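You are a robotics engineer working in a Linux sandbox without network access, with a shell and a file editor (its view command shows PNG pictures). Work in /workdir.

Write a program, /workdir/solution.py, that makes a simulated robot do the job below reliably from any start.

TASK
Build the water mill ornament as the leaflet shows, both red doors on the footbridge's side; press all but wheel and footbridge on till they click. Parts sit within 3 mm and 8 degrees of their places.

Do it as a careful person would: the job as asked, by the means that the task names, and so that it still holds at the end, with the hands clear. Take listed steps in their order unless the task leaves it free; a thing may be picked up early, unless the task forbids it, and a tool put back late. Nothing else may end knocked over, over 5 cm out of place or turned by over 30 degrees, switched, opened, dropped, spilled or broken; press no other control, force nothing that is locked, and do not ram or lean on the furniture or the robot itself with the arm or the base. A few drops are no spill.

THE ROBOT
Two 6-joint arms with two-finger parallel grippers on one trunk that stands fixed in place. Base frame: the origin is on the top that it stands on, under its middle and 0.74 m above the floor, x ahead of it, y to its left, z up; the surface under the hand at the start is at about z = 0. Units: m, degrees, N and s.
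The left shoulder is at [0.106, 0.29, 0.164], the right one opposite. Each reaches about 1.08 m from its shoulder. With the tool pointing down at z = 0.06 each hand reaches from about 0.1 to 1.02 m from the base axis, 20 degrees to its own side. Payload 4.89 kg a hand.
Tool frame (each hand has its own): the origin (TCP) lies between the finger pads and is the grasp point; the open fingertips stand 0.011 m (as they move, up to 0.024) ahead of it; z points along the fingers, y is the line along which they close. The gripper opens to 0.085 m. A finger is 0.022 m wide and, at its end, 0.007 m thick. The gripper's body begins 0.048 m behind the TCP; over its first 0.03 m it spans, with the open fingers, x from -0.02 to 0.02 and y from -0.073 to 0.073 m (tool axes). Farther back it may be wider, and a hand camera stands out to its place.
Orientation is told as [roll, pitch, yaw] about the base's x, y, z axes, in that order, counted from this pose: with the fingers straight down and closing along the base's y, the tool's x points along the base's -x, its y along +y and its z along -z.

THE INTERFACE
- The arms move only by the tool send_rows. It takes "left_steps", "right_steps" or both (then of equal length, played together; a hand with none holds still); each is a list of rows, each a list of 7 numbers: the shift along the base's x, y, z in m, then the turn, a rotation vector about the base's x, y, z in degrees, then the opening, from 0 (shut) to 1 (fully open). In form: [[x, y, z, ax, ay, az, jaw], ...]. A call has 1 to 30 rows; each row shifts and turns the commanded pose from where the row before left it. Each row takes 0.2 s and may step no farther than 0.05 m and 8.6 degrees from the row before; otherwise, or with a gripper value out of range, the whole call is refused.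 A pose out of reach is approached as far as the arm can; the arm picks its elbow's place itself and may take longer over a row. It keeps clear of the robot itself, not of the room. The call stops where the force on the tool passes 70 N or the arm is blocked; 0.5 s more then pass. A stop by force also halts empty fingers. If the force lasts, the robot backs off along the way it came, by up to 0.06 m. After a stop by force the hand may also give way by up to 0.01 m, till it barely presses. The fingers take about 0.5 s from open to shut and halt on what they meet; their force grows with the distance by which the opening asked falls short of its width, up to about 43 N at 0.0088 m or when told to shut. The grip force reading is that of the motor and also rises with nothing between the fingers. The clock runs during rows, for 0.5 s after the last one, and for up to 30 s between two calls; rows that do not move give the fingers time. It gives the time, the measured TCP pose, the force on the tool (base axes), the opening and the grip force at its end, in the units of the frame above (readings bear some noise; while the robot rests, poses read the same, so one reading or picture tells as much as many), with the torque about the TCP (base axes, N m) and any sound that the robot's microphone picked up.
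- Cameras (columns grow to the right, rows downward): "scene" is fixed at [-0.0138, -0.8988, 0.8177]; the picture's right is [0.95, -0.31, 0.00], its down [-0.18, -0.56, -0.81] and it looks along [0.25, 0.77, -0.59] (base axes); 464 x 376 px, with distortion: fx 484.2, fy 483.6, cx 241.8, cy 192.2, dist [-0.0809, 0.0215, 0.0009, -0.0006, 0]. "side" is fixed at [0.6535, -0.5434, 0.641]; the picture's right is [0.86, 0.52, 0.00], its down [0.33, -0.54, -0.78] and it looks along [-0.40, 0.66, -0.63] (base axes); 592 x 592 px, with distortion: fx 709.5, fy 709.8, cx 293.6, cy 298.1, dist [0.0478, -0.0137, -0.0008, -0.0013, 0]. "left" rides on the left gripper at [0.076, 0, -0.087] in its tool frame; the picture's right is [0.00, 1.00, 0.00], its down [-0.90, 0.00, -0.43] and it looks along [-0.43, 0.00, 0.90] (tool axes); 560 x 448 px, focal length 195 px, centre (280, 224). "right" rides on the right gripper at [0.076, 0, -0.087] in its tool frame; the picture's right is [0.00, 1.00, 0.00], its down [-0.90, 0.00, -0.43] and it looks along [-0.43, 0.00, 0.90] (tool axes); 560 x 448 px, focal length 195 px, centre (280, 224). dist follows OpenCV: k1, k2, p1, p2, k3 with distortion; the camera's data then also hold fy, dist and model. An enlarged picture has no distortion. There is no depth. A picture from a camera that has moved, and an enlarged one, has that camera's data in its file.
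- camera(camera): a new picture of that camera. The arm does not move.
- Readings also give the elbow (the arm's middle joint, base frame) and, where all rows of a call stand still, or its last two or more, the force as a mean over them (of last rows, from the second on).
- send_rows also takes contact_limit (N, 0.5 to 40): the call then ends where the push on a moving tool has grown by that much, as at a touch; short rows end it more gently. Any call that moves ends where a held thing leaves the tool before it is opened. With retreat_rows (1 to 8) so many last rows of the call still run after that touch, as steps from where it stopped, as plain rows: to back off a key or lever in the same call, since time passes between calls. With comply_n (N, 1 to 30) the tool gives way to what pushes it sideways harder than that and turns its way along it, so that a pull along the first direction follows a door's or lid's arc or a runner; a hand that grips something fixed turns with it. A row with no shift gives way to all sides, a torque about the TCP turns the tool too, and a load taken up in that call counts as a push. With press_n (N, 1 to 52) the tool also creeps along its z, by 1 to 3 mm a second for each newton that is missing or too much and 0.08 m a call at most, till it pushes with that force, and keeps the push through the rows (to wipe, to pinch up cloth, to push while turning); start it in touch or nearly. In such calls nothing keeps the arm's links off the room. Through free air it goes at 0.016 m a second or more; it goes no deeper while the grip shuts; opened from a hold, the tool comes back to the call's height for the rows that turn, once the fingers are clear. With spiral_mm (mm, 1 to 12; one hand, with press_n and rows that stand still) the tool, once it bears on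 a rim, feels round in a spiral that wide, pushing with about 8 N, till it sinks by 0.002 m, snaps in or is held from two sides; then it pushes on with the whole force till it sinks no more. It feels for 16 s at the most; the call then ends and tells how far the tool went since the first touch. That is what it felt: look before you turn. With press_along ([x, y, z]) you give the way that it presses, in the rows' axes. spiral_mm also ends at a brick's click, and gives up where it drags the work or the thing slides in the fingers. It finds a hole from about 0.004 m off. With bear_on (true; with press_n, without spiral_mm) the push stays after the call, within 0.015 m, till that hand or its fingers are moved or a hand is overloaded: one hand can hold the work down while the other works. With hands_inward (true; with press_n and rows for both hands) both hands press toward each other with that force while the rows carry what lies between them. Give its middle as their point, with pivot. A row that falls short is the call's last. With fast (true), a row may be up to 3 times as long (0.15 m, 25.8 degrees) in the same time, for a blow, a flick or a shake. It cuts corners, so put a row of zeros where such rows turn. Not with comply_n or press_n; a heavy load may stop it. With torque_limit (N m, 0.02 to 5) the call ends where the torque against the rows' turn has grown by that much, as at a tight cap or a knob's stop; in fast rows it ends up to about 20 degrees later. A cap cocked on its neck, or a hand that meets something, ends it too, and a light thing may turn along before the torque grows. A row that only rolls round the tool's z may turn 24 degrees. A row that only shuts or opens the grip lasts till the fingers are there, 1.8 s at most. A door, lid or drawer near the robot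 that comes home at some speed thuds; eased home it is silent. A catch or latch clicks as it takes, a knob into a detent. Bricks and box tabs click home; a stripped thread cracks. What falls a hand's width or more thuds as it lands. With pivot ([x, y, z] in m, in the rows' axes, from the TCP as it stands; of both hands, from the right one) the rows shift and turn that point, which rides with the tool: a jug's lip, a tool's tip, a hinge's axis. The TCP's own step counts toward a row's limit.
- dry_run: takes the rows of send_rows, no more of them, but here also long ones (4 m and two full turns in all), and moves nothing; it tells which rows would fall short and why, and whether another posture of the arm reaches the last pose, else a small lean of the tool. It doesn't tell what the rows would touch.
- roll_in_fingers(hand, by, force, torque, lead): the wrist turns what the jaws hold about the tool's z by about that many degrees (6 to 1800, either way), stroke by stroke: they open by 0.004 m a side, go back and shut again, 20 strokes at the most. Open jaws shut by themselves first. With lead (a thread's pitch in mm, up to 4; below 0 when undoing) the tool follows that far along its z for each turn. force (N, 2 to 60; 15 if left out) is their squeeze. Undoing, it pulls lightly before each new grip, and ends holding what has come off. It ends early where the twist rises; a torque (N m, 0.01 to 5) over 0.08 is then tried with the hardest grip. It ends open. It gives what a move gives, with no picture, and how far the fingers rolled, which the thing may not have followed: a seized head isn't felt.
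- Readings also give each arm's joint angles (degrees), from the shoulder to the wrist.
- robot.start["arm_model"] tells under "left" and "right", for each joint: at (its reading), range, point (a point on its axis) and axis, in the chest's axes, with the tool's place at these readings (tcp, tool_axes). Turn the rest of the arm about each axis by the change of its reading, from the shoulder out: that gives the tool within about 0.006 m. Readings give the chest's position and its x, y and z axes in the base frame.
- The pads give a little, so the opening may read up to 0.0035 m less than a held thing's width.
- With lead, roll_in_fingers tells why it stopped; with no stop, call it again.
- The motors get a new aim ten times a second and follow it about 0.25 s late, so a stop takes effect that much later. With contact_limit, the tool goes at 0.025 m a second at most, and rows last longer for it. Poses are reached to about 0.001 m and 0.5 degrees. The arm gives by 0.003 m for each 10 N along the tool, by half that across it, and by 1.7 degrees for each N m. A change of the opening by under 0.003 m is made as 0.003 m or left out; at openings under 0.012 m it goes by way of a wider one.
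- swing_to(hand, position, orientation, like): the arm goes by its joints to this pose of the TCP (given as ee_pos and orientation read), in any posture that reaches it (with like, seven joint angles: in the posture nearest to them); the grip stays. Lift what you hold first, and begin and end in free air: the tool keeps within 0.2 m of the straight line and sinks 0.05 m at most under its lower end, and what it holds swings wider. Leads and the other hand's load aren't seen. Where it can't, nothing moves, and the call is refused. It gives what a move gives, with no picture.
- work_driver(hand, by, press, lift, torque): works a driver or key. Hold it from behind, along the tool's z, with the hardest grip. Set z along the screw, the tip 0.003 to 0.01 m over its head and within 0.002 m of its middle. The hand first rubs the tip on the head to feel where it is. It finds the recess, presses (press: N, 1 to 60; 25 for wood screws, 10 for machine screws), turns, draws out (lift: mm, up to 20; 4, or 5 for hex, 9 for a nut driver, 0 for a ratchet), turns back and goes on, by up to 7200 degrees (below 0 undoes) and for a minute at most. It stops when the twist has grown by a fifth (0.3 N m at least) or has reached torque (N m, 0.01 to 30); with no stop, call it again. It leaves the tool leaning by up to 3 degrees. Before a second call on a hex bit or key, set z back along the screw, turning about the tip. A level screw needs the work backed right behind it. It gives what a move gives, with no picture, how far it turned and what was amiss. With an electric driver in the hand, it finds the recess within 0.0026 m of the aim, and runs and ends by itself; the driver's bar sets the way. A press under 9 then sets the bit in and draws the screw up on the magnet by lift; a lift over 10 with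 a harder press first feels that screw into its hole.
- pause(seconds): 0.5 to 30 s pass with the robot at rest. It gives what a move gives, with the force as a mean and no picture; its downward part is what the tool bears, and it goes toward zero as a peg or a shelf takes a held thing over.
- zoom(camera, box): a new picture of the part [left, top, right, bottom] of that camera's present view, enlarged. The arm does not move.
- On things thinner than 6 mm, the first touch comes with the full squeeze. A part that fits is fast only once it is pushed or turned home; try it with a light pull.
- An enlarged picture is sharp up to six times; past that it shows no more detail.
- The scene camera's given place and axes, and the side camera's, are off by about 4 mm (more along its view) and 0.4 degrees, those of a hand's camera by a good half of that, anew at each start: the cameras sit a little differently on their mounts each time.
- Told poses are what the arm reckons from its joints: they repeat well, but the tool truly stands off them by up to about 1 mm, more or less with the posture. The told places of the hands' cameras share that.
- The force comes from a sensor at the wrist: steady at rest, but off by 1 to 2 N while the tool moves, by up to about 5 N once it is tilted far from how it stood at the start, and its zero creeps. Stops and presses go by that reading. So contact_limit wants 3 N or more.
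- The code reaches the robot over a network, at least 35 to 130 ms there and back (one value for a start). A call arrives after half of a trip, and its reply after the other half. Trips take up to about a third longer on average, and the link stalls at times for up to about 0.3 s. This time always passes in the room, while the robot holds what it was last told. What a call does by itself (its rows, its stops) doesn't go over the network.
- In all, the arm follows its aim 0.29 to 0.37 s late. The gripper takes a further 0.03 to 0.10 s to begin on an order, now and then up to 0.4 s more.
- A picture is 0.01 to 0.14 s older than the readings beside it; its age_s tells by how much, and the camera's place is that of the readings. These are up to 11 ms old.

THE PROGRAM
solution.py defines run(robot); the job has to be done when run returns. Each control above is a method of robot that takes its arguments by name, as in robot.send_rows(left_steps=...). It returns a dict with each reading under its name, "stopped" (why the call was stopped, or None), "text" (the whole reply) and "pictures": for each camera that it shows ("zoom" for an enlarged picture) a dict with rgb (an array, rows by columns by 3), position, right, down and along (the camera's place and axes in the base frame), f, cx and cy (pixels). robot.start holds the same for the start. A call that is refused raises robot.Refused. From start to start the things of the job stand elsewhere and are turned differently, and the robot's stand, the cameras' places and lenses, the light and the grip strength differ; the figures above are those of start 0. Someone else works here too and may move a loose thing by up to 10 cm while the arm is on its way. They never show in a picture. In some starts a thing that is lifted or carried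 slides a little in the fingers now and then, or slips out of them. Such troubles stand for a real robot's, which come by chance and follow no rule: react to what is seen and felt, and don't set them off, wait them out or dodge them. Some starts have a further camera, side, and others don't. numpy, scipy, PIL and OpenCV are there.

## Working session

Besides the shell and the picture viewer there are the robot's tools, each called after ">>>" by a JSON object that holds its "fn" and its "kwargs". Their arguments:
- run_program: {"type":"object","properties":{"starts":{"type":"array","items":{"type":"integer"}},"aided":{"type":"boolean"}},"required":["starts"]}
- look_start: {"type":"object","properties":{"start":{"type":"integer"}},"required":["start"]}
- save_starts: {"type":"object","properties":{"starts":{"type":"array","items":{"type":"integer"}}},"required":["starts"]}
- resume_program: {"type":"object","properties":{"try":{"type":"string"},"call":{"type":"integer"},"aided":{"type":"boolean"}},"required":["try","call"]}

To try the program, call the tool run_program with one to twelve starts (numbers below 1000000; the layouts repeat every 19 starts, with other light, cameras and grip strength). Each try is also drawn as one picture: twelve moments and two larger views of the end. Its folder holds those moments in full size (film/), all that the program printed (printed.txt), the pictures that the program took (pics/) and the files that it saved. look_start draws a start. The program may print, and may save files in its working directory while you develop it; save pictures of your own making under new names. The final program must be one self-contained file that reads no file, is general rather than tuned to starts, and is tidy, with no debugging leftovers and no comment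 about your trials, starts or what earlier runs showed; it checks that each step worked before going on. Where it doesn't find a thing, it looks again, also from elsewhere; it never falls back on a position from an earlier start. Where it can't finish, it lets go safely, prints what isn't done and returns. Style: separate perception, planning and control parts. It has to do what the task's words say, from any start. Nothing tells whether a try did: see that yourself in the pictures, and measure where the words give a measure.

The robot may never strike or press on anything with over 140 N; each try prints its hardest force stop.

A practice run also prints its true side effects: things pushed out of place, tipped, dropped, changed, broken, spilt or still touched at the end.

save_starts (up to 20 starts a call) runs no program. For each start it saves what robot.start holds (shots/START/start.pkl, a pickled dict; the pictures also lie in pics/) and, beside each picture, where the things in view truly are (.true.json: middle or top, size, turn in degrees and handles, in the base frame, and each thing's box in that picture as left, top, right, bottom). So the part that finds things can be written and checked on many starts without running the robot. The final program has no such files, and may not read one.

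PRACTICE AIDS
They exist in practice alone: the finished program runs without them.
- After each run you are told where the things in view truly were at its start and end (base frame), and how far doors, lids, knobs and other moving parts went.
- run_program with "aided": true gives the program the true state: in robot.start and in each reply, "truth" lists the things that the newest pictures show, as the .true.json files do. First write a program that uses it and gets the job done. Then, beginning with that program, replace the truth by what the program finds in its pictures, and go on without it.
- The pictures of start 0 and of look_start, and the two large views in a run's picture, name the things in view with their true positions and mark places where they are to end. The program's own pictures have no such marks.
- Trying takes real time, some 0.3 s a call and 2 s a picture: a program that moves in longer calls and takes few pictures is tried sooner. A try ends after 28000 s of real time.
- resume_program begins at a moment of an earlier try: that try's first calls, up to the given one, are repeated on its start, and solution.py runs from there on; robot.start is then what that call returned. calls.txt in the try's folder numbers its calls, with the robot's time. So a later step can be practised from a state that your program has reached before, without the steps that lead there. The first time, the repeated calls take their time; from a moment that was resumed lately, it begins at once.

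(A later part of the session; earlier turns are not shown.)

```bash
cd /workdir && cat src/40_scene.py
```

```text
# ---------------------------------------------------------------------------
# Perception: finding things in an overview
# ---------------------------------------------------------------------------

Guess = collections.namedtuple("Guess", "pose oddity spread")
AT_REST = freedom((1.5, 1.5, 0.15), (0.3, 0.3, 3))
ROUGHLY = freedom((2, 2, 0.5), (1.5, 1.5, 3))
ANYHOW = freedom((2, 2, 2), (5, 5, 3))


class Scene:
    """What is known of the things on the table."""

    def __init__(self):
        self.board = self.leaflet = None
        self.clutter = []
        self.poses = {}
        self.built, self.clicked = [], set()

    def seat(self, part):
        return self.poses[BASE] @ Pose(np.multiply(part.seat, MM))

    def place(self, part, pose):
        """Notes a new pose; what is built on the base goes along with it."""
        self.poses[part] = pose
        self.poses.update({built: self.seat(built) for built in self.built})

    def bodies(self, *left_out):
        fixed = [(TRUNK, Pose()), (BOARD, self.board), (LEAFLET, self.leaflet)] + self.clutter
        return fixed + [(part.shape, pose) for part, pose in self.poses.items() if part not in left_out]

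    def board_margin(self, points):
        """How far inside the board's edges these points lie."""
        return (BOARD.high - np.abs(self.board.inverse()(points)))[..., :2].min(-1)

    def floor(self, part, point):
        """Height of what a part whose middle is over this point would lie on."""
        if part is not BASE and BASE in self.poses:
            over = self.poses[BASE].inverse()(point) * [1, 1, 0] + 0.5 * ROCK_TOP * MM * EZ
            if BASE.shape.distances(over[None])[0] < 0:
                return self.poses[BASE](over * [1, 1, 2])[2]
        return BOARD_TOP if self.board_margin(point) > -3 * MM or part is BASE else 0.0

    def set_down(self, part, attitude, point):
        """The part's pose when it lies in that attitude with its middle over the point."""
        pose = Pose(point - attitude @ part.shape.middle, attitude)
        return pose.shifted((self.floor(part, point) - pose(part.shape.corners)[:, 2].min()) * EZ)

    def misfit(self, part):
        """Distance and angle between a part and its seat."""
        pose, seat = self.poses[part], self.seat(part)
        if part.axle is not None and not part.leafy:
            axles = pose.R @ part.axle, seat.R @ part.axle
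            return pose.gap(seat)[0], min(angle_between(axles[0], same @ axles[1]) for same in part.same)
        return min((pose.gap(seat @ Pose(R=same)) for same in part.same), key=lambda gap: gap[1])


def find_tint(view):
    """The board's hue in this camera's pictures: the bluest that covers a good part of the picture."""
    hues = view.hues[view.rgb[..., 1] > 40]
    counts, levels, _ = np.histogram2d(*hues.T, bins=100, range=[(-0.5, 0.5)] * 2)
    common = levels[np.argwhere(49 * ndimage.uniform_filter(counts, 7) > 0.03 * view.rgb[..., 1].size)]
    if not len(common):
        raise Setback("the board is not in sight")
    tint = common[np.argmax(common @ [-1, 1])]
    for _ in range(3):
        tint = np.median(hues[np.linalg.norm(hues - tint, axis=1) < 0.06], 0)
    return tint


def find_board(view):
    """The board's pose, its y axis pointing away from the robot."""
    mask = cv2.morphologyEx(np.uint8(view.likeness("board") > 0.5), cv2.MORPH_OPEN, np.ones((3, 3)))
    labels, _ = ndimage.label(mask)
    sizes = np.bincount(labels[labels > 0], minlength=2)
    points = view.at_height(np.argwhere(sizes[labels] > 0.1 * sizes.max())[:, ::-1], BOARD_TOP)[:, :2]
    points = points[np.linalg.norm(points - np.median(points, 0), axis=1) < 1.4 * BOARD.radius]
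    centre, sides, angle = cv2.minAreaRect(np.float32(points))
    if np.abs(np.sort(sides)[::-1] - 2 * BOARD.high[:2]).max() > 0.03:
        raise Setback("the board is not wholly in sight")
    yaw = (angle + (90 if sides[0] < sides[1] else 0)) % 180 - 180
    return fit_pose(BOARD, Pose((*centre, 0), turn(EZ, yaw)), [view], freedom((3, 3, 0.05), (0.01, 0.01, 0.5)))[0]


def find_leaflet(view, board):
    """The pose of the leaflet's foot: the line beyond the board where the paper begins."""
    step = 1.5 * MM
    grid = np.dstack([*np.meshgrid(np.arange(-0.33, 0.33, step), np.arange(0.14, 0.3, step)), np.zeros((107, 440))])
    found = []
    for yaw in range(-8, 9):
        frame = board @ Pose(R=turn(EZ, yaw))
        paper = sample(view.likeness("paper"), view.pixels(frame(grid)))
        rise = ndimage.uniform_filter(paper[2:] - paper[:-2], (1, round(2 * LEAFLET.high[0] / step)), mode="constant")
        row, column = np.unravel_index(rise.argmax(), rise.shape)
        found.append((rise.max(), frame @ Pose(grid[row + 1, column])))
    strength, pose = max(found, key=first)
    if strength < 0.2:
        raise Setback("the leaflet is not in sight")
    return pose


def find_clutter(view, board):
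    """Mounds that stand for whatever large, coloured things lie beside the board."""
    step = 3 * MM
    across, along = np.meshgrid(np.arange(-0.6, 0.6, step), np.arange(-0.2, 0.25, step))
    grid = board(np.dstack([across, along, 0 * along]))
    plain = np.max([view.likeness(paint) for paint in ("table", "board", "rock", "grey")], 0)
    odd = (sample(plain, view.pixels(grid)) < 0.1) & (np.abs(across) > BOARD.high[0] + 0.01)
    odd[odd] = view.shows(grid[odd])
    labels, count = ndimage.label(ndimage.binary_opening(odd, np.ones((3, 3))))
    mounds = []
    for foot in (grid[labels == label] for label in range(1, count + 1)):
        if len(foot) * step ** 2 > 0.006:
            foot = foot[ConvexHull(foot[:, :2]).vertices]
            top = (foot + foot.mean(0)) / 2 + 0.09 * EZ
            mounds.append((Shape([Solid(np.vstack([foot, top]) / MM)], spacing=6.0), Pose()))
    return mounds


def likely_places(part, view, scene, count=3):
    """Points where a patch of the part's paint and size stands out from its surroundings."""
    shrink, height = 3, BOARD_TOP + min(part.shape.high - part.shape.low) / 2
    paint = "water" if part is BASE else part.shape.solids[0].paint
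    likeness = cv2.resize(view.likeness(paint), None, fx=1 / shrink, fy=1 / shrink, interpolation=cv2.INTER_AREA)
    size = min(0.3 * part.shape.radius, 0.012) * view.f / (view.camera.p[2] - height) / shrink
    standout = cv2.GaussianBlur(likeness, (0, 0), size) - 1.3 * cv2.GaussianBlur(likeness, (0, 0), 3 * size)
    peaks = np.argwhere((standout == ndimage.maximum_filter(standout, int(4 * size) | 1)) & (standout > 0.05))
    points = view.at_height((peaks[np.argsort(-standout[tuple(peaks.T)])][:, ::-1] + 0.5) * shrink, height)
    hiding = view.screens + scene.clutter + [(LEAFLET, scene.leaflet)]
    return points[(scene.board_margin(points) > -0.2) & in_sight(points * [1, 1, 0], view.camera.p, hiding)][:count]


def slide(part, pose, view, reach):
    """How well the picture's colours bear out the best level shift of a pose, and the shifted pose."""
    shifts = reach * np.array(list(itertools.product(np.linspace(-1, 1, 9), np.linspace(-1, 1, 9), [0])))
    evidence = paint_match(part.shape, pose, view, shifts, skip=3)[0].sum(0)
    return evidence.max(), pose.shifted(shifts[evidence.argmax()])


def guesses_at(part, points, view, scene):
    """The poses at rest near these points that suit the colours best, each with how unusual it is."""
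    radius, found = part.shape.radius, []
    for point, rest in itertools.product(points, part.rests if part in STEPS else part.rests[:1]):
        _, pose = max((slide(part, scene.set_down(part, spin @ rest, point), view, 0.35 * radius)
                       for spin in turns(EZ, 24)), key=first)
        evidence, pose = max((slide(part, pose.turned(turn(EZ, yaw), pose(part.shape.middle)), view, 0.08 * radius)
                              for yaw in (-5, 0, 5)), key=first)
        found.append((evidence, scene.set_down(part, pose.R, pose(part.shape.middle))))
    guesses = [Guess(pose, 0.0 if part.axle is EZ or (pose.R[2, 2] > 0.99 and part is not WHEEL) else 0.3, AT_REST)
               for evidence, pose in sorted(found, key=first, reverse=True)[:5] if evidence > 0]
    if part is WHEEL and WHEEL_REST in scene.poses:
        cradled = scene.poses[WHEEL_REST] @ WHEEL_ON_REST
        guesses += [Guess(Pose(cradled.p, turn(EZ, heading(cradled.R[:, k]))), 0.05, ANYHOW) for k in (0, 1)]
    return guesses


def best_guess(part, guesses, views):
    """The guess that the views bear out best, fitted to them; None if they bear out none."""
    fits = [(guess, *fit_pose(part.shape, guess.pose, views, guess.spread)) for guess in guesses]
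    tallies = [np.sum(paint_tally(part.shape, pose, views), 1) for _, pose, _ in fits]
    verdicts = [(share + evidence / max(area for _, area in tallies) - guess.oddity, guess._replace(pose=pose))
                for (guess, pose, share), (evidence, area) in zip(fits, tallies)
                if evidence > 0.05 * area and share + evidence / area > 0.45]
    return max(verdicts, key=first, default=(0, None))[1]


def locate(part, view, scene):
    """The part's pose, or None where the overview does not show it."""
    guesses = guesses_at(part, likely_places(part, view, scene), view, scene)
    best = best_guess(part, [guess._replace(spread=ROUGHLY) for guess in guesses], [view])
    return best and best.pose


def still_there(part, pose, view):
    """False where the overview shows the part's place and the part is not in it."""
    evidence, area = np.sum(paint_tally(part.shape, pose, [view]), 1)
    if area < 0.25 * part.shape.radius ** 2:
        return True
    better, _ = slide(part, pose, view, 0.012)
    return evidence > 0 and evidence > better - 0.3 * area


def identify(part, views, scene):
    """The part's exact pose from close views of its known place, and whether the way round is certain."""
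    known = scene.poses[part]
    guesses = [Guess(known, 0.04, ANYHOW)] + guesses_at(part, [known(part.shape.middle)], views[0], scene)
    best = best_guess(part, guesses, views)
    if best is None:
        return None, False
    verdicts = []
    for alike in part.alike:
        twin = best.pose @ Pose().turned(alike, part.shape.middle)
        pose, share = fit_pose(part.shape, twin, views, best.spread)
        evidence, area = paint_tally(part.shape, pose, views)
        weakest = (evidence / (area + 40 * MM ** 2)).min()
        verdicts.append((share + (weakest if len(area) > 1 else 0), weakest, pose))
    (merit, weakest, pose), *others = sorted(verdicts, key=first, reverse=True)
    if part.leafy:
        pose = with_leaves_fitted(part, pose, views)
    return pose, not others or (weakest > 0.2 and merit > others[0][0] + 0.05)


def with_leaves_fitted(part, pose, views):
    """The plant's pose, turned about its stem to suit the leaves."""
    for spins in (np.arange(0, 360, 6), np.arange(-9, 9.1, 1)):
        poses = [pose @ Pose(R=turn(EZ, spin)) for spin in spins]
        scores = np.array([paint_tally(part.shape, turned, views)[0].sum() for turned in poses])
        pose = poses[ndimage.gaussian_filter1d(scores, 1.0).argmax()]
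    return pose


def pinpoint(part, pose, view):
    """A known pose, put right sideways by one close view; None if the part is no longer there."""
    found, share = fit_pose(part.shape, pose, [view], freedom((1.2, 1.2, 0.1), (0.1, 0.1, 0.8)))
    return found if share + agreement(part.shape, found, [view]) > 0.5 and found.gap(pose)[0] < 4 * MM else None


def place_in_hand(part, held, view):
    """Where a gripped part sits in the hand: as it was taken, unless the picture clearly shows it has slid."""
    tool, pose = view.tool, view.tool @ held
    across = np.cross(tool.R[:, 1], EZ)
    axes = np.c_[unit(across), tool.R[:, 1], unit(np.cross(across, tool.R[:, 1]))]
    _, as_taken = refine_pose(part.shape, pose, [view], freedom(0.25, 0.4))
    slid, share = fit_pose(part.shape, pose, [view], freedom((1.0, 0.2, 3.0), (0.3, 4.0, 0.3), axes))
    return tool.inverse() @ slid if share > as_taken + 0.1 and agreement(part.shape, slid, [view]) > 0 else held
```

```bash
cd /workdir && cat src/50_kin.py src/55_plan.py src/70_control.py
```

```text
# ---------------------------------------------------------------------------
# Planning: the arm's kinematics
# ---------------------------------------------------------------------------

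DOWN = np.diag([-1.0, 1.0, -1.0])
CAMERA_AXES = turn(EY, -25.5) @ turn(EZ, 90)
ARM_FOOT = np.array([0.06, -0.42, 0.164])
UPPER_ARM, FOREARM, SIDEWAYS, WRIST, HAND = 0.425, 0.392, 0.134, 0.100, 0.242


def tool_turn(yaw, pitch=0.0):
    """The tool's axes; a positive pitch leans its back away from its camera."""
    return turn(EZ, yaw) @ turn(EY, pitch) @ DOWN


def solve_arm(hand, tool):
    """Joint angles (elbow up) and the joints' places from shoulder to wrist, or None out of reach."""
    mirror = np.array([1.0, -1.0 if hand == "left" else 1.0, 1.0])
    along, across = tool.R[:, 2] * mirror, tool.R[:, 0] * mirror
    wrist = tool.p * mirror - HAND * along - ARM_FOOT
    radius = np.hypot(wrist[0], wrist[1])
    if radius < SIDEWAYS + 0.03:
        return None
    pan = np.arctan2(wrist[1], wrist[0]) - np.arcsin(SIDEWAYS / radius)
    out, side = np.array([np.cos(pan), np.sin(pan), 0]), np.array([-np.sin(pan), np.cos(pan), 0])
    dip = np.arctan2(-along @ out, -along[2])
    link = np.cos(dip) * out - np.sin(dip) * EZ
    knuckle = wrist - WRIST * link
    bend = ((knuckle @ out) ** 2 + knuckle[2] ** 2 - UPPER_ARM ** 2 - FOREARM ** 2) / (2 * UPPER_ARM * FOREARM)
    if not -0.93 < bend < 0.96:
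        return None
    elbow = np.arccos(bend)
    lift = np.arctan2(knuckle @ out, knuckle[2]) - np.arctan2(FOREARM * np.sin(elbow), UPPER_ARM + FOREARM * bend)
    roll = np.arctan2(-link @ (tool.R[:, 1] * -mirror * mirror[1]), -link @ across)
    angles = np.degrees([pan, lift, elbow, lift + elbow - dip, np.arccos(along @ side), roll])
    joint = UPPER_ARM * (np.sin(lift) * out + np.cos(lift) * EZ)
    places = np.array([0.138 * side, joint + 0.138 * side, joint, knuckle - 0.127 * side, knuckle, wrist])
    return angles, (places + ARM_FOOT) * mirror


def lean_and_yaw(R):
    lean = swing(-EZ, R[:, 2])
    return Rotation.from_matrix(lean).as_rotvec(), heading((lean.T @ R @ DOWN)[:, 0])


def straight_path(hand, start, goal, step, turn_step):
    """Poses from start to goal, turning the way round that the wrist's roll allows; None if there is none."""
    (lean0, yaw0), (lean1, yaw1) = lean_and_yaw(start.R), lean_and_yaw(goal.R)
    short = (yaw1 - yaw0 + 180) % 360 - 180
    for sweep in (short, short - np.copysign(360, short)):
        degrees = abs(sweep) + np.degrees(np.linalg.norm(lean1 - lean0))
        count = int(np.ceil(max(1, np.linalg.norm(goal.p - start.p) / step, degrees / turn_step)))
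        path = [Pose(start.p + (goal.p - start.p) * t,
                     Rotation.from_rotvec(lean0 + (lean1 - lean0) * t).as_matrix() @ tool_turn(yaw0 + sweep * t))
                for t in np.linspace(0, 1, count + 1)]
        arms = [solve_arm(hand, pose) for pose in path]
        if None not in arms:
            rolls = np.array([angles[5] for angles, _ in arms])
            if np.abs(np.diff(rolls)).max() < 90 and np.abs(rolls).max() < 174.5:
                return path
    return None


def path_through(hand, poses, step=0.04, turn_step=7.5):
    legs = [straight_path(hand, a, b, step, turn_step) for a, b in zip(poses, poses[1:])]
    return None if None in legs else poses[:1] + [pose for leg in legs for pose in leg[1:]]
# ---------------------------------------------------------------------------
# Planning: grips, places to put things, viewpoints and paths
# ---------------------------------------------------------------------------

HANDS = ("right", "left")
PARKED = {"left": Pose((0.42, 0.31, 0.6), DOWN), "right": Pose((0.42, -0.31, 0.6), DOWN)}
STANDOFF, HOVER = 0.07, 0.022
COMFORT, LIMB_RADIUS, HEADROOM = 4 * MM, 0.056, 0.015
BARRED = 1e6

# `tool` is the tool's pose in the part's frame while the part is at `start`; `width` and `gap` are in mm.
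Grip = collections.namedtuple("Grip", "cost start tool width gap")
Move = collections.namedtuple("Move", "cost hand part grip goal")


@functools.lru_cache(maxsize=None)
def parked_arm(hand):
    """Bodies that stand for an arm while it waits."""
    places = np.vstack([ARM_FOOT * [1, -1 if hand == "left" else 1, 0], solve_arm(hand, PARKED[hand])[1]]) / MM
    cube = np.array(list(itertools.product((-55, 55), repeat=3)))
    links = [Solid(np.vstack([a + cube, b + cube])) for a, b in zip(places, places[1:])]
    return [(Shape(links, spacing=12.0), Pose()), (hand_shape(85), PARKED[hand])]


@functools.lru_cache(maxsize=None)
def pad_places(pinch):
    """Every way to lay the pads on a pinch: tool axes, fingertips' middle, cost, and a label for near-equal ways."""
    ranges, closing = np.array([pinch.x, pinch.y, pinch.z], float), np.eye(3)[pinch.axis]
    half = np.diff(ranges)[:, 0] / 2 * (1 - closing)
    patch = np.unique(list(itertools.product(*np.linspace(-half, half, 15).T)), axis=0)
    rows = []
    for number, spin in enumerate(turns(closing, 48)):
        along = spin @ np.roll(closing, 1)
        across = np.cross(closing, along)
        u, w = patch @ across, patch @ along
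        sides = 2.0 * np.arange(-int(u.max() / 2) - 3, int(u.max() / 2) + 4)
        side, depth = (grid.reshape(-1, 1) for grid in np.meshgrid(sides, np.arange(w.min() + 2, w.max() + 12, 0.5)))
        touched = (np.abs(u - side) < 9.5) & (w < depth - 1.5) & (w > depth - 36)
        share = touched / np.maximum(touched.sum(1, keepdims=True), 1)
        mean_u, mean_w = share @ u, share @ w
        span = np.sqrt(12 * np.maximum(share @ (u * u + w * w) - mean_u ** 2 - mean_w ** 2, 0))
        side, depth = side[:, 0], depth[:, 0]
        cost = 20 / (span + 0.1) + 0.05 * np.abs(mean_u - side) + 0.04 * np.hypot(mean_u, mean_w) + 0.015 * (depth - w.min())
        label = (number * 40 + np.rint(side / 6) + 20) * 40 + np.rint(depth / 4) + 20
        tips = (ranges.mean(1) + side[:, None] * across + depth[:, None] * along) * MM
        axes = np.broadcast_to(np.c_[across, closing, along], (len(tips), 3, 3))
        rows.append([column[span > 3.5] for column in (axes, tips, cost + pinch.cost, label)])
    return [np.concatenate(column) for column in zip(*rows)]


def levelled(part, pose):
    """Equal poses of a round part in which its pinches lie level; the pose itself for other parts."""
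    if part.axle is None:
        return [pose]
    up = pose.R[2]
    if abs(up @ part.axle) > 0.85:
        return [pose @ Pose(R=spin) for spin in part.spins]
    x = unit(np.cross(part.axle, up))
    return [pose @ Pose(R=np.c_[x, np.cross(EZ, x), EZ] if part.axle is EZ else np.c_[x, EY, np.cross(x, EY)])]


def grips_between(part, start, goal, seating):
    """Grips that keep the fingers off the floor and the hand steep enough at both poses, best first."""
    grips = []
    for pinch, pose in itertools.product(part.pinches, levelled(part, start)):
        axes, tips, cost, labels = pad_places(pinch)
        width = float(np.diff((pinch.x, pinch.y, pinch.z)[pinch.axis])[0])
        for end, seated in ((pose, False), (goal, seating)):
            rise = end.R[2] @ axes
            lean = np.degrees(np.arccos(np.clip(-rise[:, 2], -1, 1)))
            height = (tips @ end.R[2] - (part.shape.corners @ end.R[2]).min()) / MM
            height -= np.abs(rise[:, :2]) @ [11, width / 2 + 12]
            cost = cost + (lean / (14 if seated else 35)) ** 2 + BARRED * ((lean > 61) | (height < 1.1))
            cost = cost + (0.25 * np.maximum(5 - height, 0) if seated else 0.15 * np.maximum(2.5 - height, 0))
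        order = np.flatnonzero(cost < 16)
        order = order[np.argsort(cost[order])]
        for k in order[np.unique(labels[order], return_index=True)[1]]:
            tool = Pose(tips[k], axes[k]).backed(fingertip(width * MM))
            grips += [Grip(cost[k] + extra, pose, tool @ Pose(R=flip), width, gap)
                      for flip in turns(EZ, 2) for gap, extra in ((5, 0.0), (2.5, 0.7))]
    return sorted(grips, key=first)[:1500]


class Planner:
    """Chooses among the ways to do a thing in the scene as it is known."""

    def __init__(self, scene):
        self.scene = scene
        self.hand = HANDS[0]
        self.mishaps = []

    def reaches(self, hand, tool, bodies, opening_mm=85):
        """Whether the arm can take this pose with its links clear of everything."""
        arm = solve_arm(hand, tool)
        if arm is None or abs(arm[0][5]) > 171 or arm[1][3:, 2].min() < LIMB_RADIUS + 0.02:
            return False
        idle = parked_arm(HANDS[hand == HANDS[0]])
        limbs = np.vstack([points_along(a, b, 0.03) for a, b in zip(arm[1][2:], arm[1][3:])] + [arm[1][3:]])
        return (all(shape.distance(pose.inverse()(limbs), LIMB_RADIUS) >= LIMB_RADIUS for shape, pose in bodies + idle)
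                and clearance(hand_shape(opening_mm), tool, idle, HEADROOM) >= HEADROOM)

    def strain(self, hand, tool, shut, wide, bodies):
        """The cost of working at a tool pose, with the fingers between two openings (mm)."""
        shut, wide = hand_shape(round(shut)), hand_shape(round(wide))
        tests = ((wide, tool), (shut, tool), (wide, tool.backed(STANDOFF / 2)), (wide, tool.backed(STANDOFF)))
        if solve_arm(hand, tool) is None or any(clearance(*test, bodies, 1 * MM) < 0.8 * MM for test in tests):
            return BARRED
        if not all(self.reaches(hand, pose, bodies) for pose in (tool, tool.backed(STANDOFF))):
            return BARRED
        room = clearance(wide, tool.shifted(COMFORT * EZ), bodies, COMFORT)
        repeats = sum(hand == other and np.all(np.less(tool.gap(pose), (0.02, 20))) for other, pose in self.mishaps)
        return 0.9 * (COMFORT - room) / MM + 2.5 * repeats

    def grip_strain(self, hand, grip, pose, bodies):
        return self.strain(hand, pose @ grip.tool, grip.width, grip.width + 2 * grip.gap, bodies)

    def best_move(self, part, grips, goals, bodies, picks, hands=HANDS, onward=lambda goal: True):
        """The cheapest way to take a part with one of the grips to one of the goals; `picks` keeps what is tested."""
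        best = Move(BARRED, None, part, None, None)
        for grip, hand in itertools.product(grips, sorted(hands, key=lambda hand: hand != self.hand)):
            if grip.cost > best.cost - 0.6:
                break
            cost = grip.cost + (0 if hand == self.hand else 4)
            if cost < best.cost and (hand, id(grip)) not in picks:
                own = clearance(hand_shape(round(grip.width + 2)), grip.start @ grip.tool, [(part.shape, grip.start)], MM)
                picks[hand, id(grip)] = self.grip_strain(hand, grip, grip.start, bodies) if own > 0.6 * MM else BARRED
            cost += picks.get((hand, id(grip)), BARRED)
            for swivel, goal in sorted(((grip.start.gap(goal)[1] / 400, goal) for goal in goals if cost < best.cost), key=first):
                if cost + swivel < best.cost:
                    total = cost + swivel + self.grip_strain(hand, grip, goal, bodies)
                    if total < best.cost and onward(goal):
                        best = Move(total, hand, part, grip, goal)
        return best if best.hand else None

    def free_spots(self, part, bodies, count=4):
        """Points on the board with room round them, best first."""
        grid = np.array(list(itertools.product(np.arange(-0.26, 0.261, 0.02), np.arange(-0.1, 0.101, 0.02), [0.015])))
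        points = self.scene.board(grid)
        room = np.min([shape.distances(pose.inverse()(points)) for shape, pose in bodies if shape is not BOARD], 0)
        away = np.linalg.norm(points - self.scene.poses[part].p, axis=1) + 2 * np.abs(grid[:, 0])
        cost = np.where(room > part.shape.radius + 0.008, away - 12 * np.minimum(room, part.shape.radius + 0.05), BARRED)
        spots = []
        while len(spots) < count and cost.min() < BARRED:
            spots.append(points[cost.argmin()])
            cost[np.linalg.norm(points - spots[-1], axis=1) < 0.06] = BARRED
        return spots

    def put_aside(self, part, start, bodies, rests, onward=lambda goal: True, keep_off=(), grips=None, hands=HANDS):
        """A move that leaves the part at a free spot, in the first of these attitudes that works."""
        for rest in rests:
            attitude = levelled(part, Pose(R=rest))[0]
            options, picks = grips or grips_between(part, start, attitude, False), {}
            for spot in self.free_spots(part, bodies + list(keep_off)) if options else ():
                goals = [self.scene.set_down(part, spin @ attitude.R, spot) for spin in turns(EZ, 12)]
                move = self.best_move(part, options, goals, bodies, picks, hands, functools.cache(onward))
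                if move:
                    return move
        return None

    def route(self, part, start, bodies, stops, limit=9):
        """The first move of a way to the part's seat that sets it down so many times in between."""
        if stops == 0:
            seats = [self.scene.seat(part) @ Pose(R=same) for same in part.same]
            grips = [grip for grip in grips_between(part, start, seats[0], True) if grip.cost < limit]
            return self.best_move(part, grips, seats, bodies, {})
        return self.put_aside(part, start, bodies, part.rests[:1] if stops == 1 and part is not WHEEL else part.rests,
                              lambda goal: self.route(part, goal, bodies, stops - 1))

    def next_move(self, part):
        """The next move towards seating a part; it may be one that takes a neighbour out of the way."""
        start, bodies = self.scene.poses[part], self.scene.bodies(part)
        for stops, limit in ((0, 9), (1, 9), (2, 9), (0, 16)):
            move = self.route(part, start, bodies, stops, limit)
            if move:
                return move
        places = (start(part.shape.middle), self.scene.seat(part).p)
        loose = [other for other in STEPS if other in self.scene.poses and other not in self.scene.built + [part]]
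        nearness = lambda other: other.shape.distances(self.scene.poses[other].inverse()(places)).min()
        for other in sorted(loose, key=nearness)[:3]:
            move = nearness(other) < 0.07 and self.clear_away(other, [(other.shape, self.scene.poses[other])])
            if move:
                return move
        raise Setback(f"no way to take the {part.name}")

    def clear_away(self, part, keep_off):
        return self.put_aside(part, self.scene.poses[part], self.scene.bodies(part), part.rests, keep_off=keep_off)

    def way_down(self, load):
        """Where the part in the hand can be left."""
        part, grip = load.part, load.grip._replace(tool=load.held.inverse())
        rests = sorted([grip.start.R] + part.rests, key=lambda rest: angle_between(rest[2], grip.start.R[2]))
        bodies = self.scene.bodies(part)
        for rest, spot in itertools.product(rests, self.free_spots(part, bodies)):
            goals = [self.scene.set_down(part, spin @ rest, spot) for spin in turns(EZ, 12)]
            cost, goal = min(((self.grip_strain(self.hand, grip, goal, bodies), goal) for goal in goals), key=first)
            if cost < BARRED:
                return goal
        raise Setback(f"nowhere to put the {part.name} down")

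    def pressing_pose(self, part):
        """The hand, and its pose with the fingertips on the seated part."""
        push, pose, options = part.push, self.scene.poses[part], []
        for hand, yaw, pitch in itertools.product(HANDS, push.headings, (0, 7, -7, 14, -14, 21, -21)):
            tool = Pose(pose(np.multiply(push.point, MM)), tool_turn(heading(pose.R[:, 0]) + yaw, pitch))
            tool = tool.backed(fingertip(push.opening * MM))
            cost = (pitch / 10) ** 2 + (0 if hand == self.hand else 4) + abs(lean_and_yaw(tool.R)[1]) / 200
            options.append((cost, hand, tool))
        best = (BARRED, None, None)
        for cost, hand, tool in sorted(options, key=first):
            if cost < best[0]:
                cost += self.strain(hand, tool, push.opening, push.opening, self.scene.bodies(part))
                best = min(best, (cost, hand, tool), key=first)
        if best[1] is None:
            raise Setback(f"no way to press the {part.name}")
        return best[1:]

    def base_is_borne(self, pose, margin):
        """Whether the board lies under every point at which the base is pressed."""
        points = [(0, 0, 0)] + [part.seat for part in STEPS if part.push and part not in self.scene.clicked]
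        return self.scene.board_margin(pose(np.multiply(points, MM))).min() > margin

    def base_move(self):
        """A low slide that brings the base onto the board, or a move that clears its way."""
        start, fixed = self.scene.poses[BASE], self.scene.bodies(BASE, *STEPS)
        loose = [part for part in STEPS if part in self.scene.poses and part not in self.scene.built]
        things = [(part.shape, self.scene.poses[part]) for part in loose] + [body for body in fixed if body[0] is not BOARD]
        points = [pose(shape.skin[::3]) for shape, pose in things]
        points = [np.vstack([own[own[:, 2] < 0.08], [9, 9, 0]]) * [1, 1, 0] for own in points]
        firsts, points = np.cumsum([0] + [len(own) for own in points[:-1]]), np.vstack(points)
        rim = ConvexHull(BASE.shape.corners[:, :2]).equations
        gaps = lambda pose: np.minimum.reduceat((pose.inverse()(points)[:, :2] @ rim[:, :2].T + rim[:, 2]).max(1), firsts)
        slid = lambda shift, yaw: Pose((*(start.p[:2] + shift), BOARD_TOP), turn(EZ, heading(start.R[:, 0]) + yaw))
        tight, options = np.minimum(gaps(slid(0, 0)) - 1 * MM, 6 * MM), []
        for x, y, yaw in itertools.product(np.arange(-0.15, 0.181, 0.01), np.arange(-0.12, 0.121, 0.02), range(-90, 91, 10)):
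            if self.base_is_borne(slid(np.array([x, y]), yaw), 0.018):
                way = [slid(np.array([x, y]) * share, yaw * share) for share in np.linspace(0, 1, 7)[1:]]
                room = np.array([gaps(pose) for pose in way])
                blocked = (room.min(0) < tight) | (room[-1] < 10 * MM)
                if not blocked[len(loose):].any():
                    crowding = np.clip(0.03 - room[-1], 0, 0.02).sum()
                    options.append((np.hypot(x, y) + abs(yaw) / 1200 + 0.08 * blocked.sum() + crowding, way, blocked))
        for _, way, blocked in sorted(options, key=first)[:40]:
            if blocked.any():
                move = self.clear_away(loose[blocked.argmax()], [(BASE.shape, pose) for pose in way])
            else:
                move = self.best_move(BASE, grips_between(BASE, start, way[-1], True), way[-1:], self.scene.bodies(BASE), {})
            if move:
                return move
        raise Setback("no way to bring the base onto the board")

    def viewpoint(self, mount, tool, part, bearing):
        """A tool pose from which the camera sees the part from above and about that bearing."""
        pose, bodies = self.scene.poses[part], self.scene.bodies(part)
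        middle, options = pose(part.shape.middle), []
        for off, out, up in itertools.product((0, 20, -20, 40, -40, 70, -70), (0.13, 0.08), (0.25, 0.3)):
            eye = middle + turn(EZ, bearing + off) @ EX * out + up * EZ
            hidden = 1 - in_sight(pose(part.shape.swatches.points[::20]) + MM * EZ, eye, bodies).mean()
            for R in (tool_turn(yaw) for yaw in range(0, 360, 30)):
                view = Pose(eye - R @ mount.p, R)
                x, y, z = (view @ mount).inverse()(middle)
                if abs(x / z) < 0.9 and -0.8 < y / z < 0.05:
                    cost = abs(off) / 25 - 25 * (out - up) + 8 * hidden + tool.gap(view)[1] / 150
                    options.append((cost, view))
        return next((view for _, view in sorted(options, key=first) if self.is_free(view)), None)

    def is_free(self, tool):
        """Whether the working hand has ample room at this pose."""
        bodies = self.scene.bodies()
        return (self.reaches(self.hand, tool, bodies) and clearance(hand_shape(85), tool, bodies, HEADROOM) >= HEADROOM
                and not any(hand == self.hand and tool.gap(pose)[0] < 0.03 for hand, pose in self.mishaps))

    def crossing(self, start, goal, opening_mm, load):
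        """Poses from above the start to above the goal that clear the tallest part and everything else."""
        bodies = self.scene.bodies(load and load.part)
        riders = [(hand_shape(opening_mm), Pose())] + ([(load.part.shape, load.held)] if load else [])
        tallest = max([0.08] + [pose(part.shape.corners)[:, 2].max() for part, pose in self.scene.poses.items()
                                if not load or part is not load.part])
        lowest = lambda tool: min((tool @ at)(shape.corners)[:, 2].min() for shape, at in riders)
        clear = lambda tool: all(clearance(shape, tool @ at, bodies, HEADROOM) > 0.008 for shape, at in riders)
        centre = self.scene.board.p
        for height in np.arange(0.1, 0.42, 0.02):
            ends = [Pose((*end.p[:2], max(height, end.p[2])), end.R) for end in (start, goal)]
            detours = [[]] + [[Pose((*centre[:2], height + 0.03), tool_turn(lean_and_yaw(end.R)[1])) for end in ends]]
            for via in detours if min(map(lowest, ends)) > tallest + HEADROOM else ():
                path = path_through(self.hand, [ends[0]] + via + [ends[1]])
                if path and min(map(lowest, path)) > tallest + HEADROOM and all(map(clear, path[1:-1])):
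                    if all(self.reaches(self.hand, tool, bodies) for tool in path[1:-1]):
                        return path
        raise Setback("no clear path")
# ---------------------------------------------------------------------------
# Control
# ---------------------------------------------------------------------------

FULL_OPENING = 0.0853


class Rig:
    """The robot and its latest readings."""

    def __init__(self, robot):
        self.robot, self.readings = robot, dict(robot.start)

    def call(self, control, **arguments):
        try:
            reply = getattr(self.robot, control)(**arguments)
        except self.robot.Refused as refusal:
            raise Setback(f"{control} was refused: {refusal}")
        self.readings.update(reply)
        return reply


class Arm:
    """One arm with its gripper and its camera."""

    def __init__(self, rig, hand):
        self.rig, self.hand = rig, hand
        self.jaw = 1.0
        self.mount = Pose(self.pose.inverse()(rig.readings["pictures"][hand]["position"]), CAMERA_AXES)

    def reading(self, name):
        return self.rig.readings[f"{self.hand}_{name}"]

    @property
    def pose(self):
        turned = Rotation.from_euler("xyz", self.reading("orientation"), degrees=True).as_matrix()
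        return Pose(self.reading("ee_pos"), turned @ DOWN)

    @property
    def opening(self):
        return self.reading("opening")

    @property
    def force(self):
        return np.array(self.reading("contact_force"), float)

    def send(self, steps, **options):
        """Plays steps (shift and turn); returns the last reply, which tells if they were cut short."""
        rows = [[float(x) for x in step] + [float(self.jaw)] for step in steps]
        for first in range(0, len(rows), 30):
            reply = self.rig.call("send_rows", **{f"{self.hand}_steps": rows[first:first + 30]}, **options)
            if reply["stopped"]:
                break
        return reply

    def follow(self, path, settle=1, **options):
        steps = [np.r_[b.p - a.p, Rotation.from_matrix(b.R @ a.R.T).as_rotvec(degrees=True)]
                 for a, b in zip(path, path[1:])]
        return self.send(steps + [np.zeros(6)] * settle, **options)

    def move(self, *goals, step=0.04, settle=1, **options):
        path = [self.pose]
        for goal in goals:
            leg = straight_path(self.hand, path[-1], goal, step)
            if leg is None:
                raise Setback("a pose is out of reach")
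            path += leg[1:]
        return self.follow(path, settle, **options)

    def shift(self, by, **options):
        return self.move(self.pose.shifted(by), **options)

    def set_opening(self, width):
        self.jaw = float(np.clip(width / FULL_OPENING, 0.0, 1.0))
        return self.send([np.zeros(6)] * 3)

    def look(self, points=None, margin=0.01):
        """A picture from the hand's camera, enlarged to just take in the given points."""
        camera = self.pose @ self.mount
        if points is None:
            picture = self.rig.call("camera", camera=self.hand)["pictures"][self.hand]
        else:
            whole = self.rig.robot.start["pictures"][self.hand]
            size = np.array(whole["rgb"].shape[1::-1], float)
            local = camera.inverse()(points)
            depth = np.maximum(local[:, 2:], 0.02)
            pixels, pad = local[:, :2] / depth * whole["f"] + size / 2, margin / depth * whole["f"]
            low, high = np.clip((pixels - pad).min(0), 0, size), np.clip((pixels + pad).max(0), 0, size)
            half = size / 2 * np.clip(((high - low) / size).max(), 1 / 6, 1)
            middle = np.clip((low + high) / 2, half, size - half)
            frame = [float(x) for x in np.r_[middle - half, middle + half]]
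            picture = self.rig.call("zoom", camera=self.hand, box=frame)["pictures"]["zoom"]
        view = View(picture, camera, [(gripper_shape(round(self.opening, 4)), self.pose)])
        view.tool = self.pose
        return view
```

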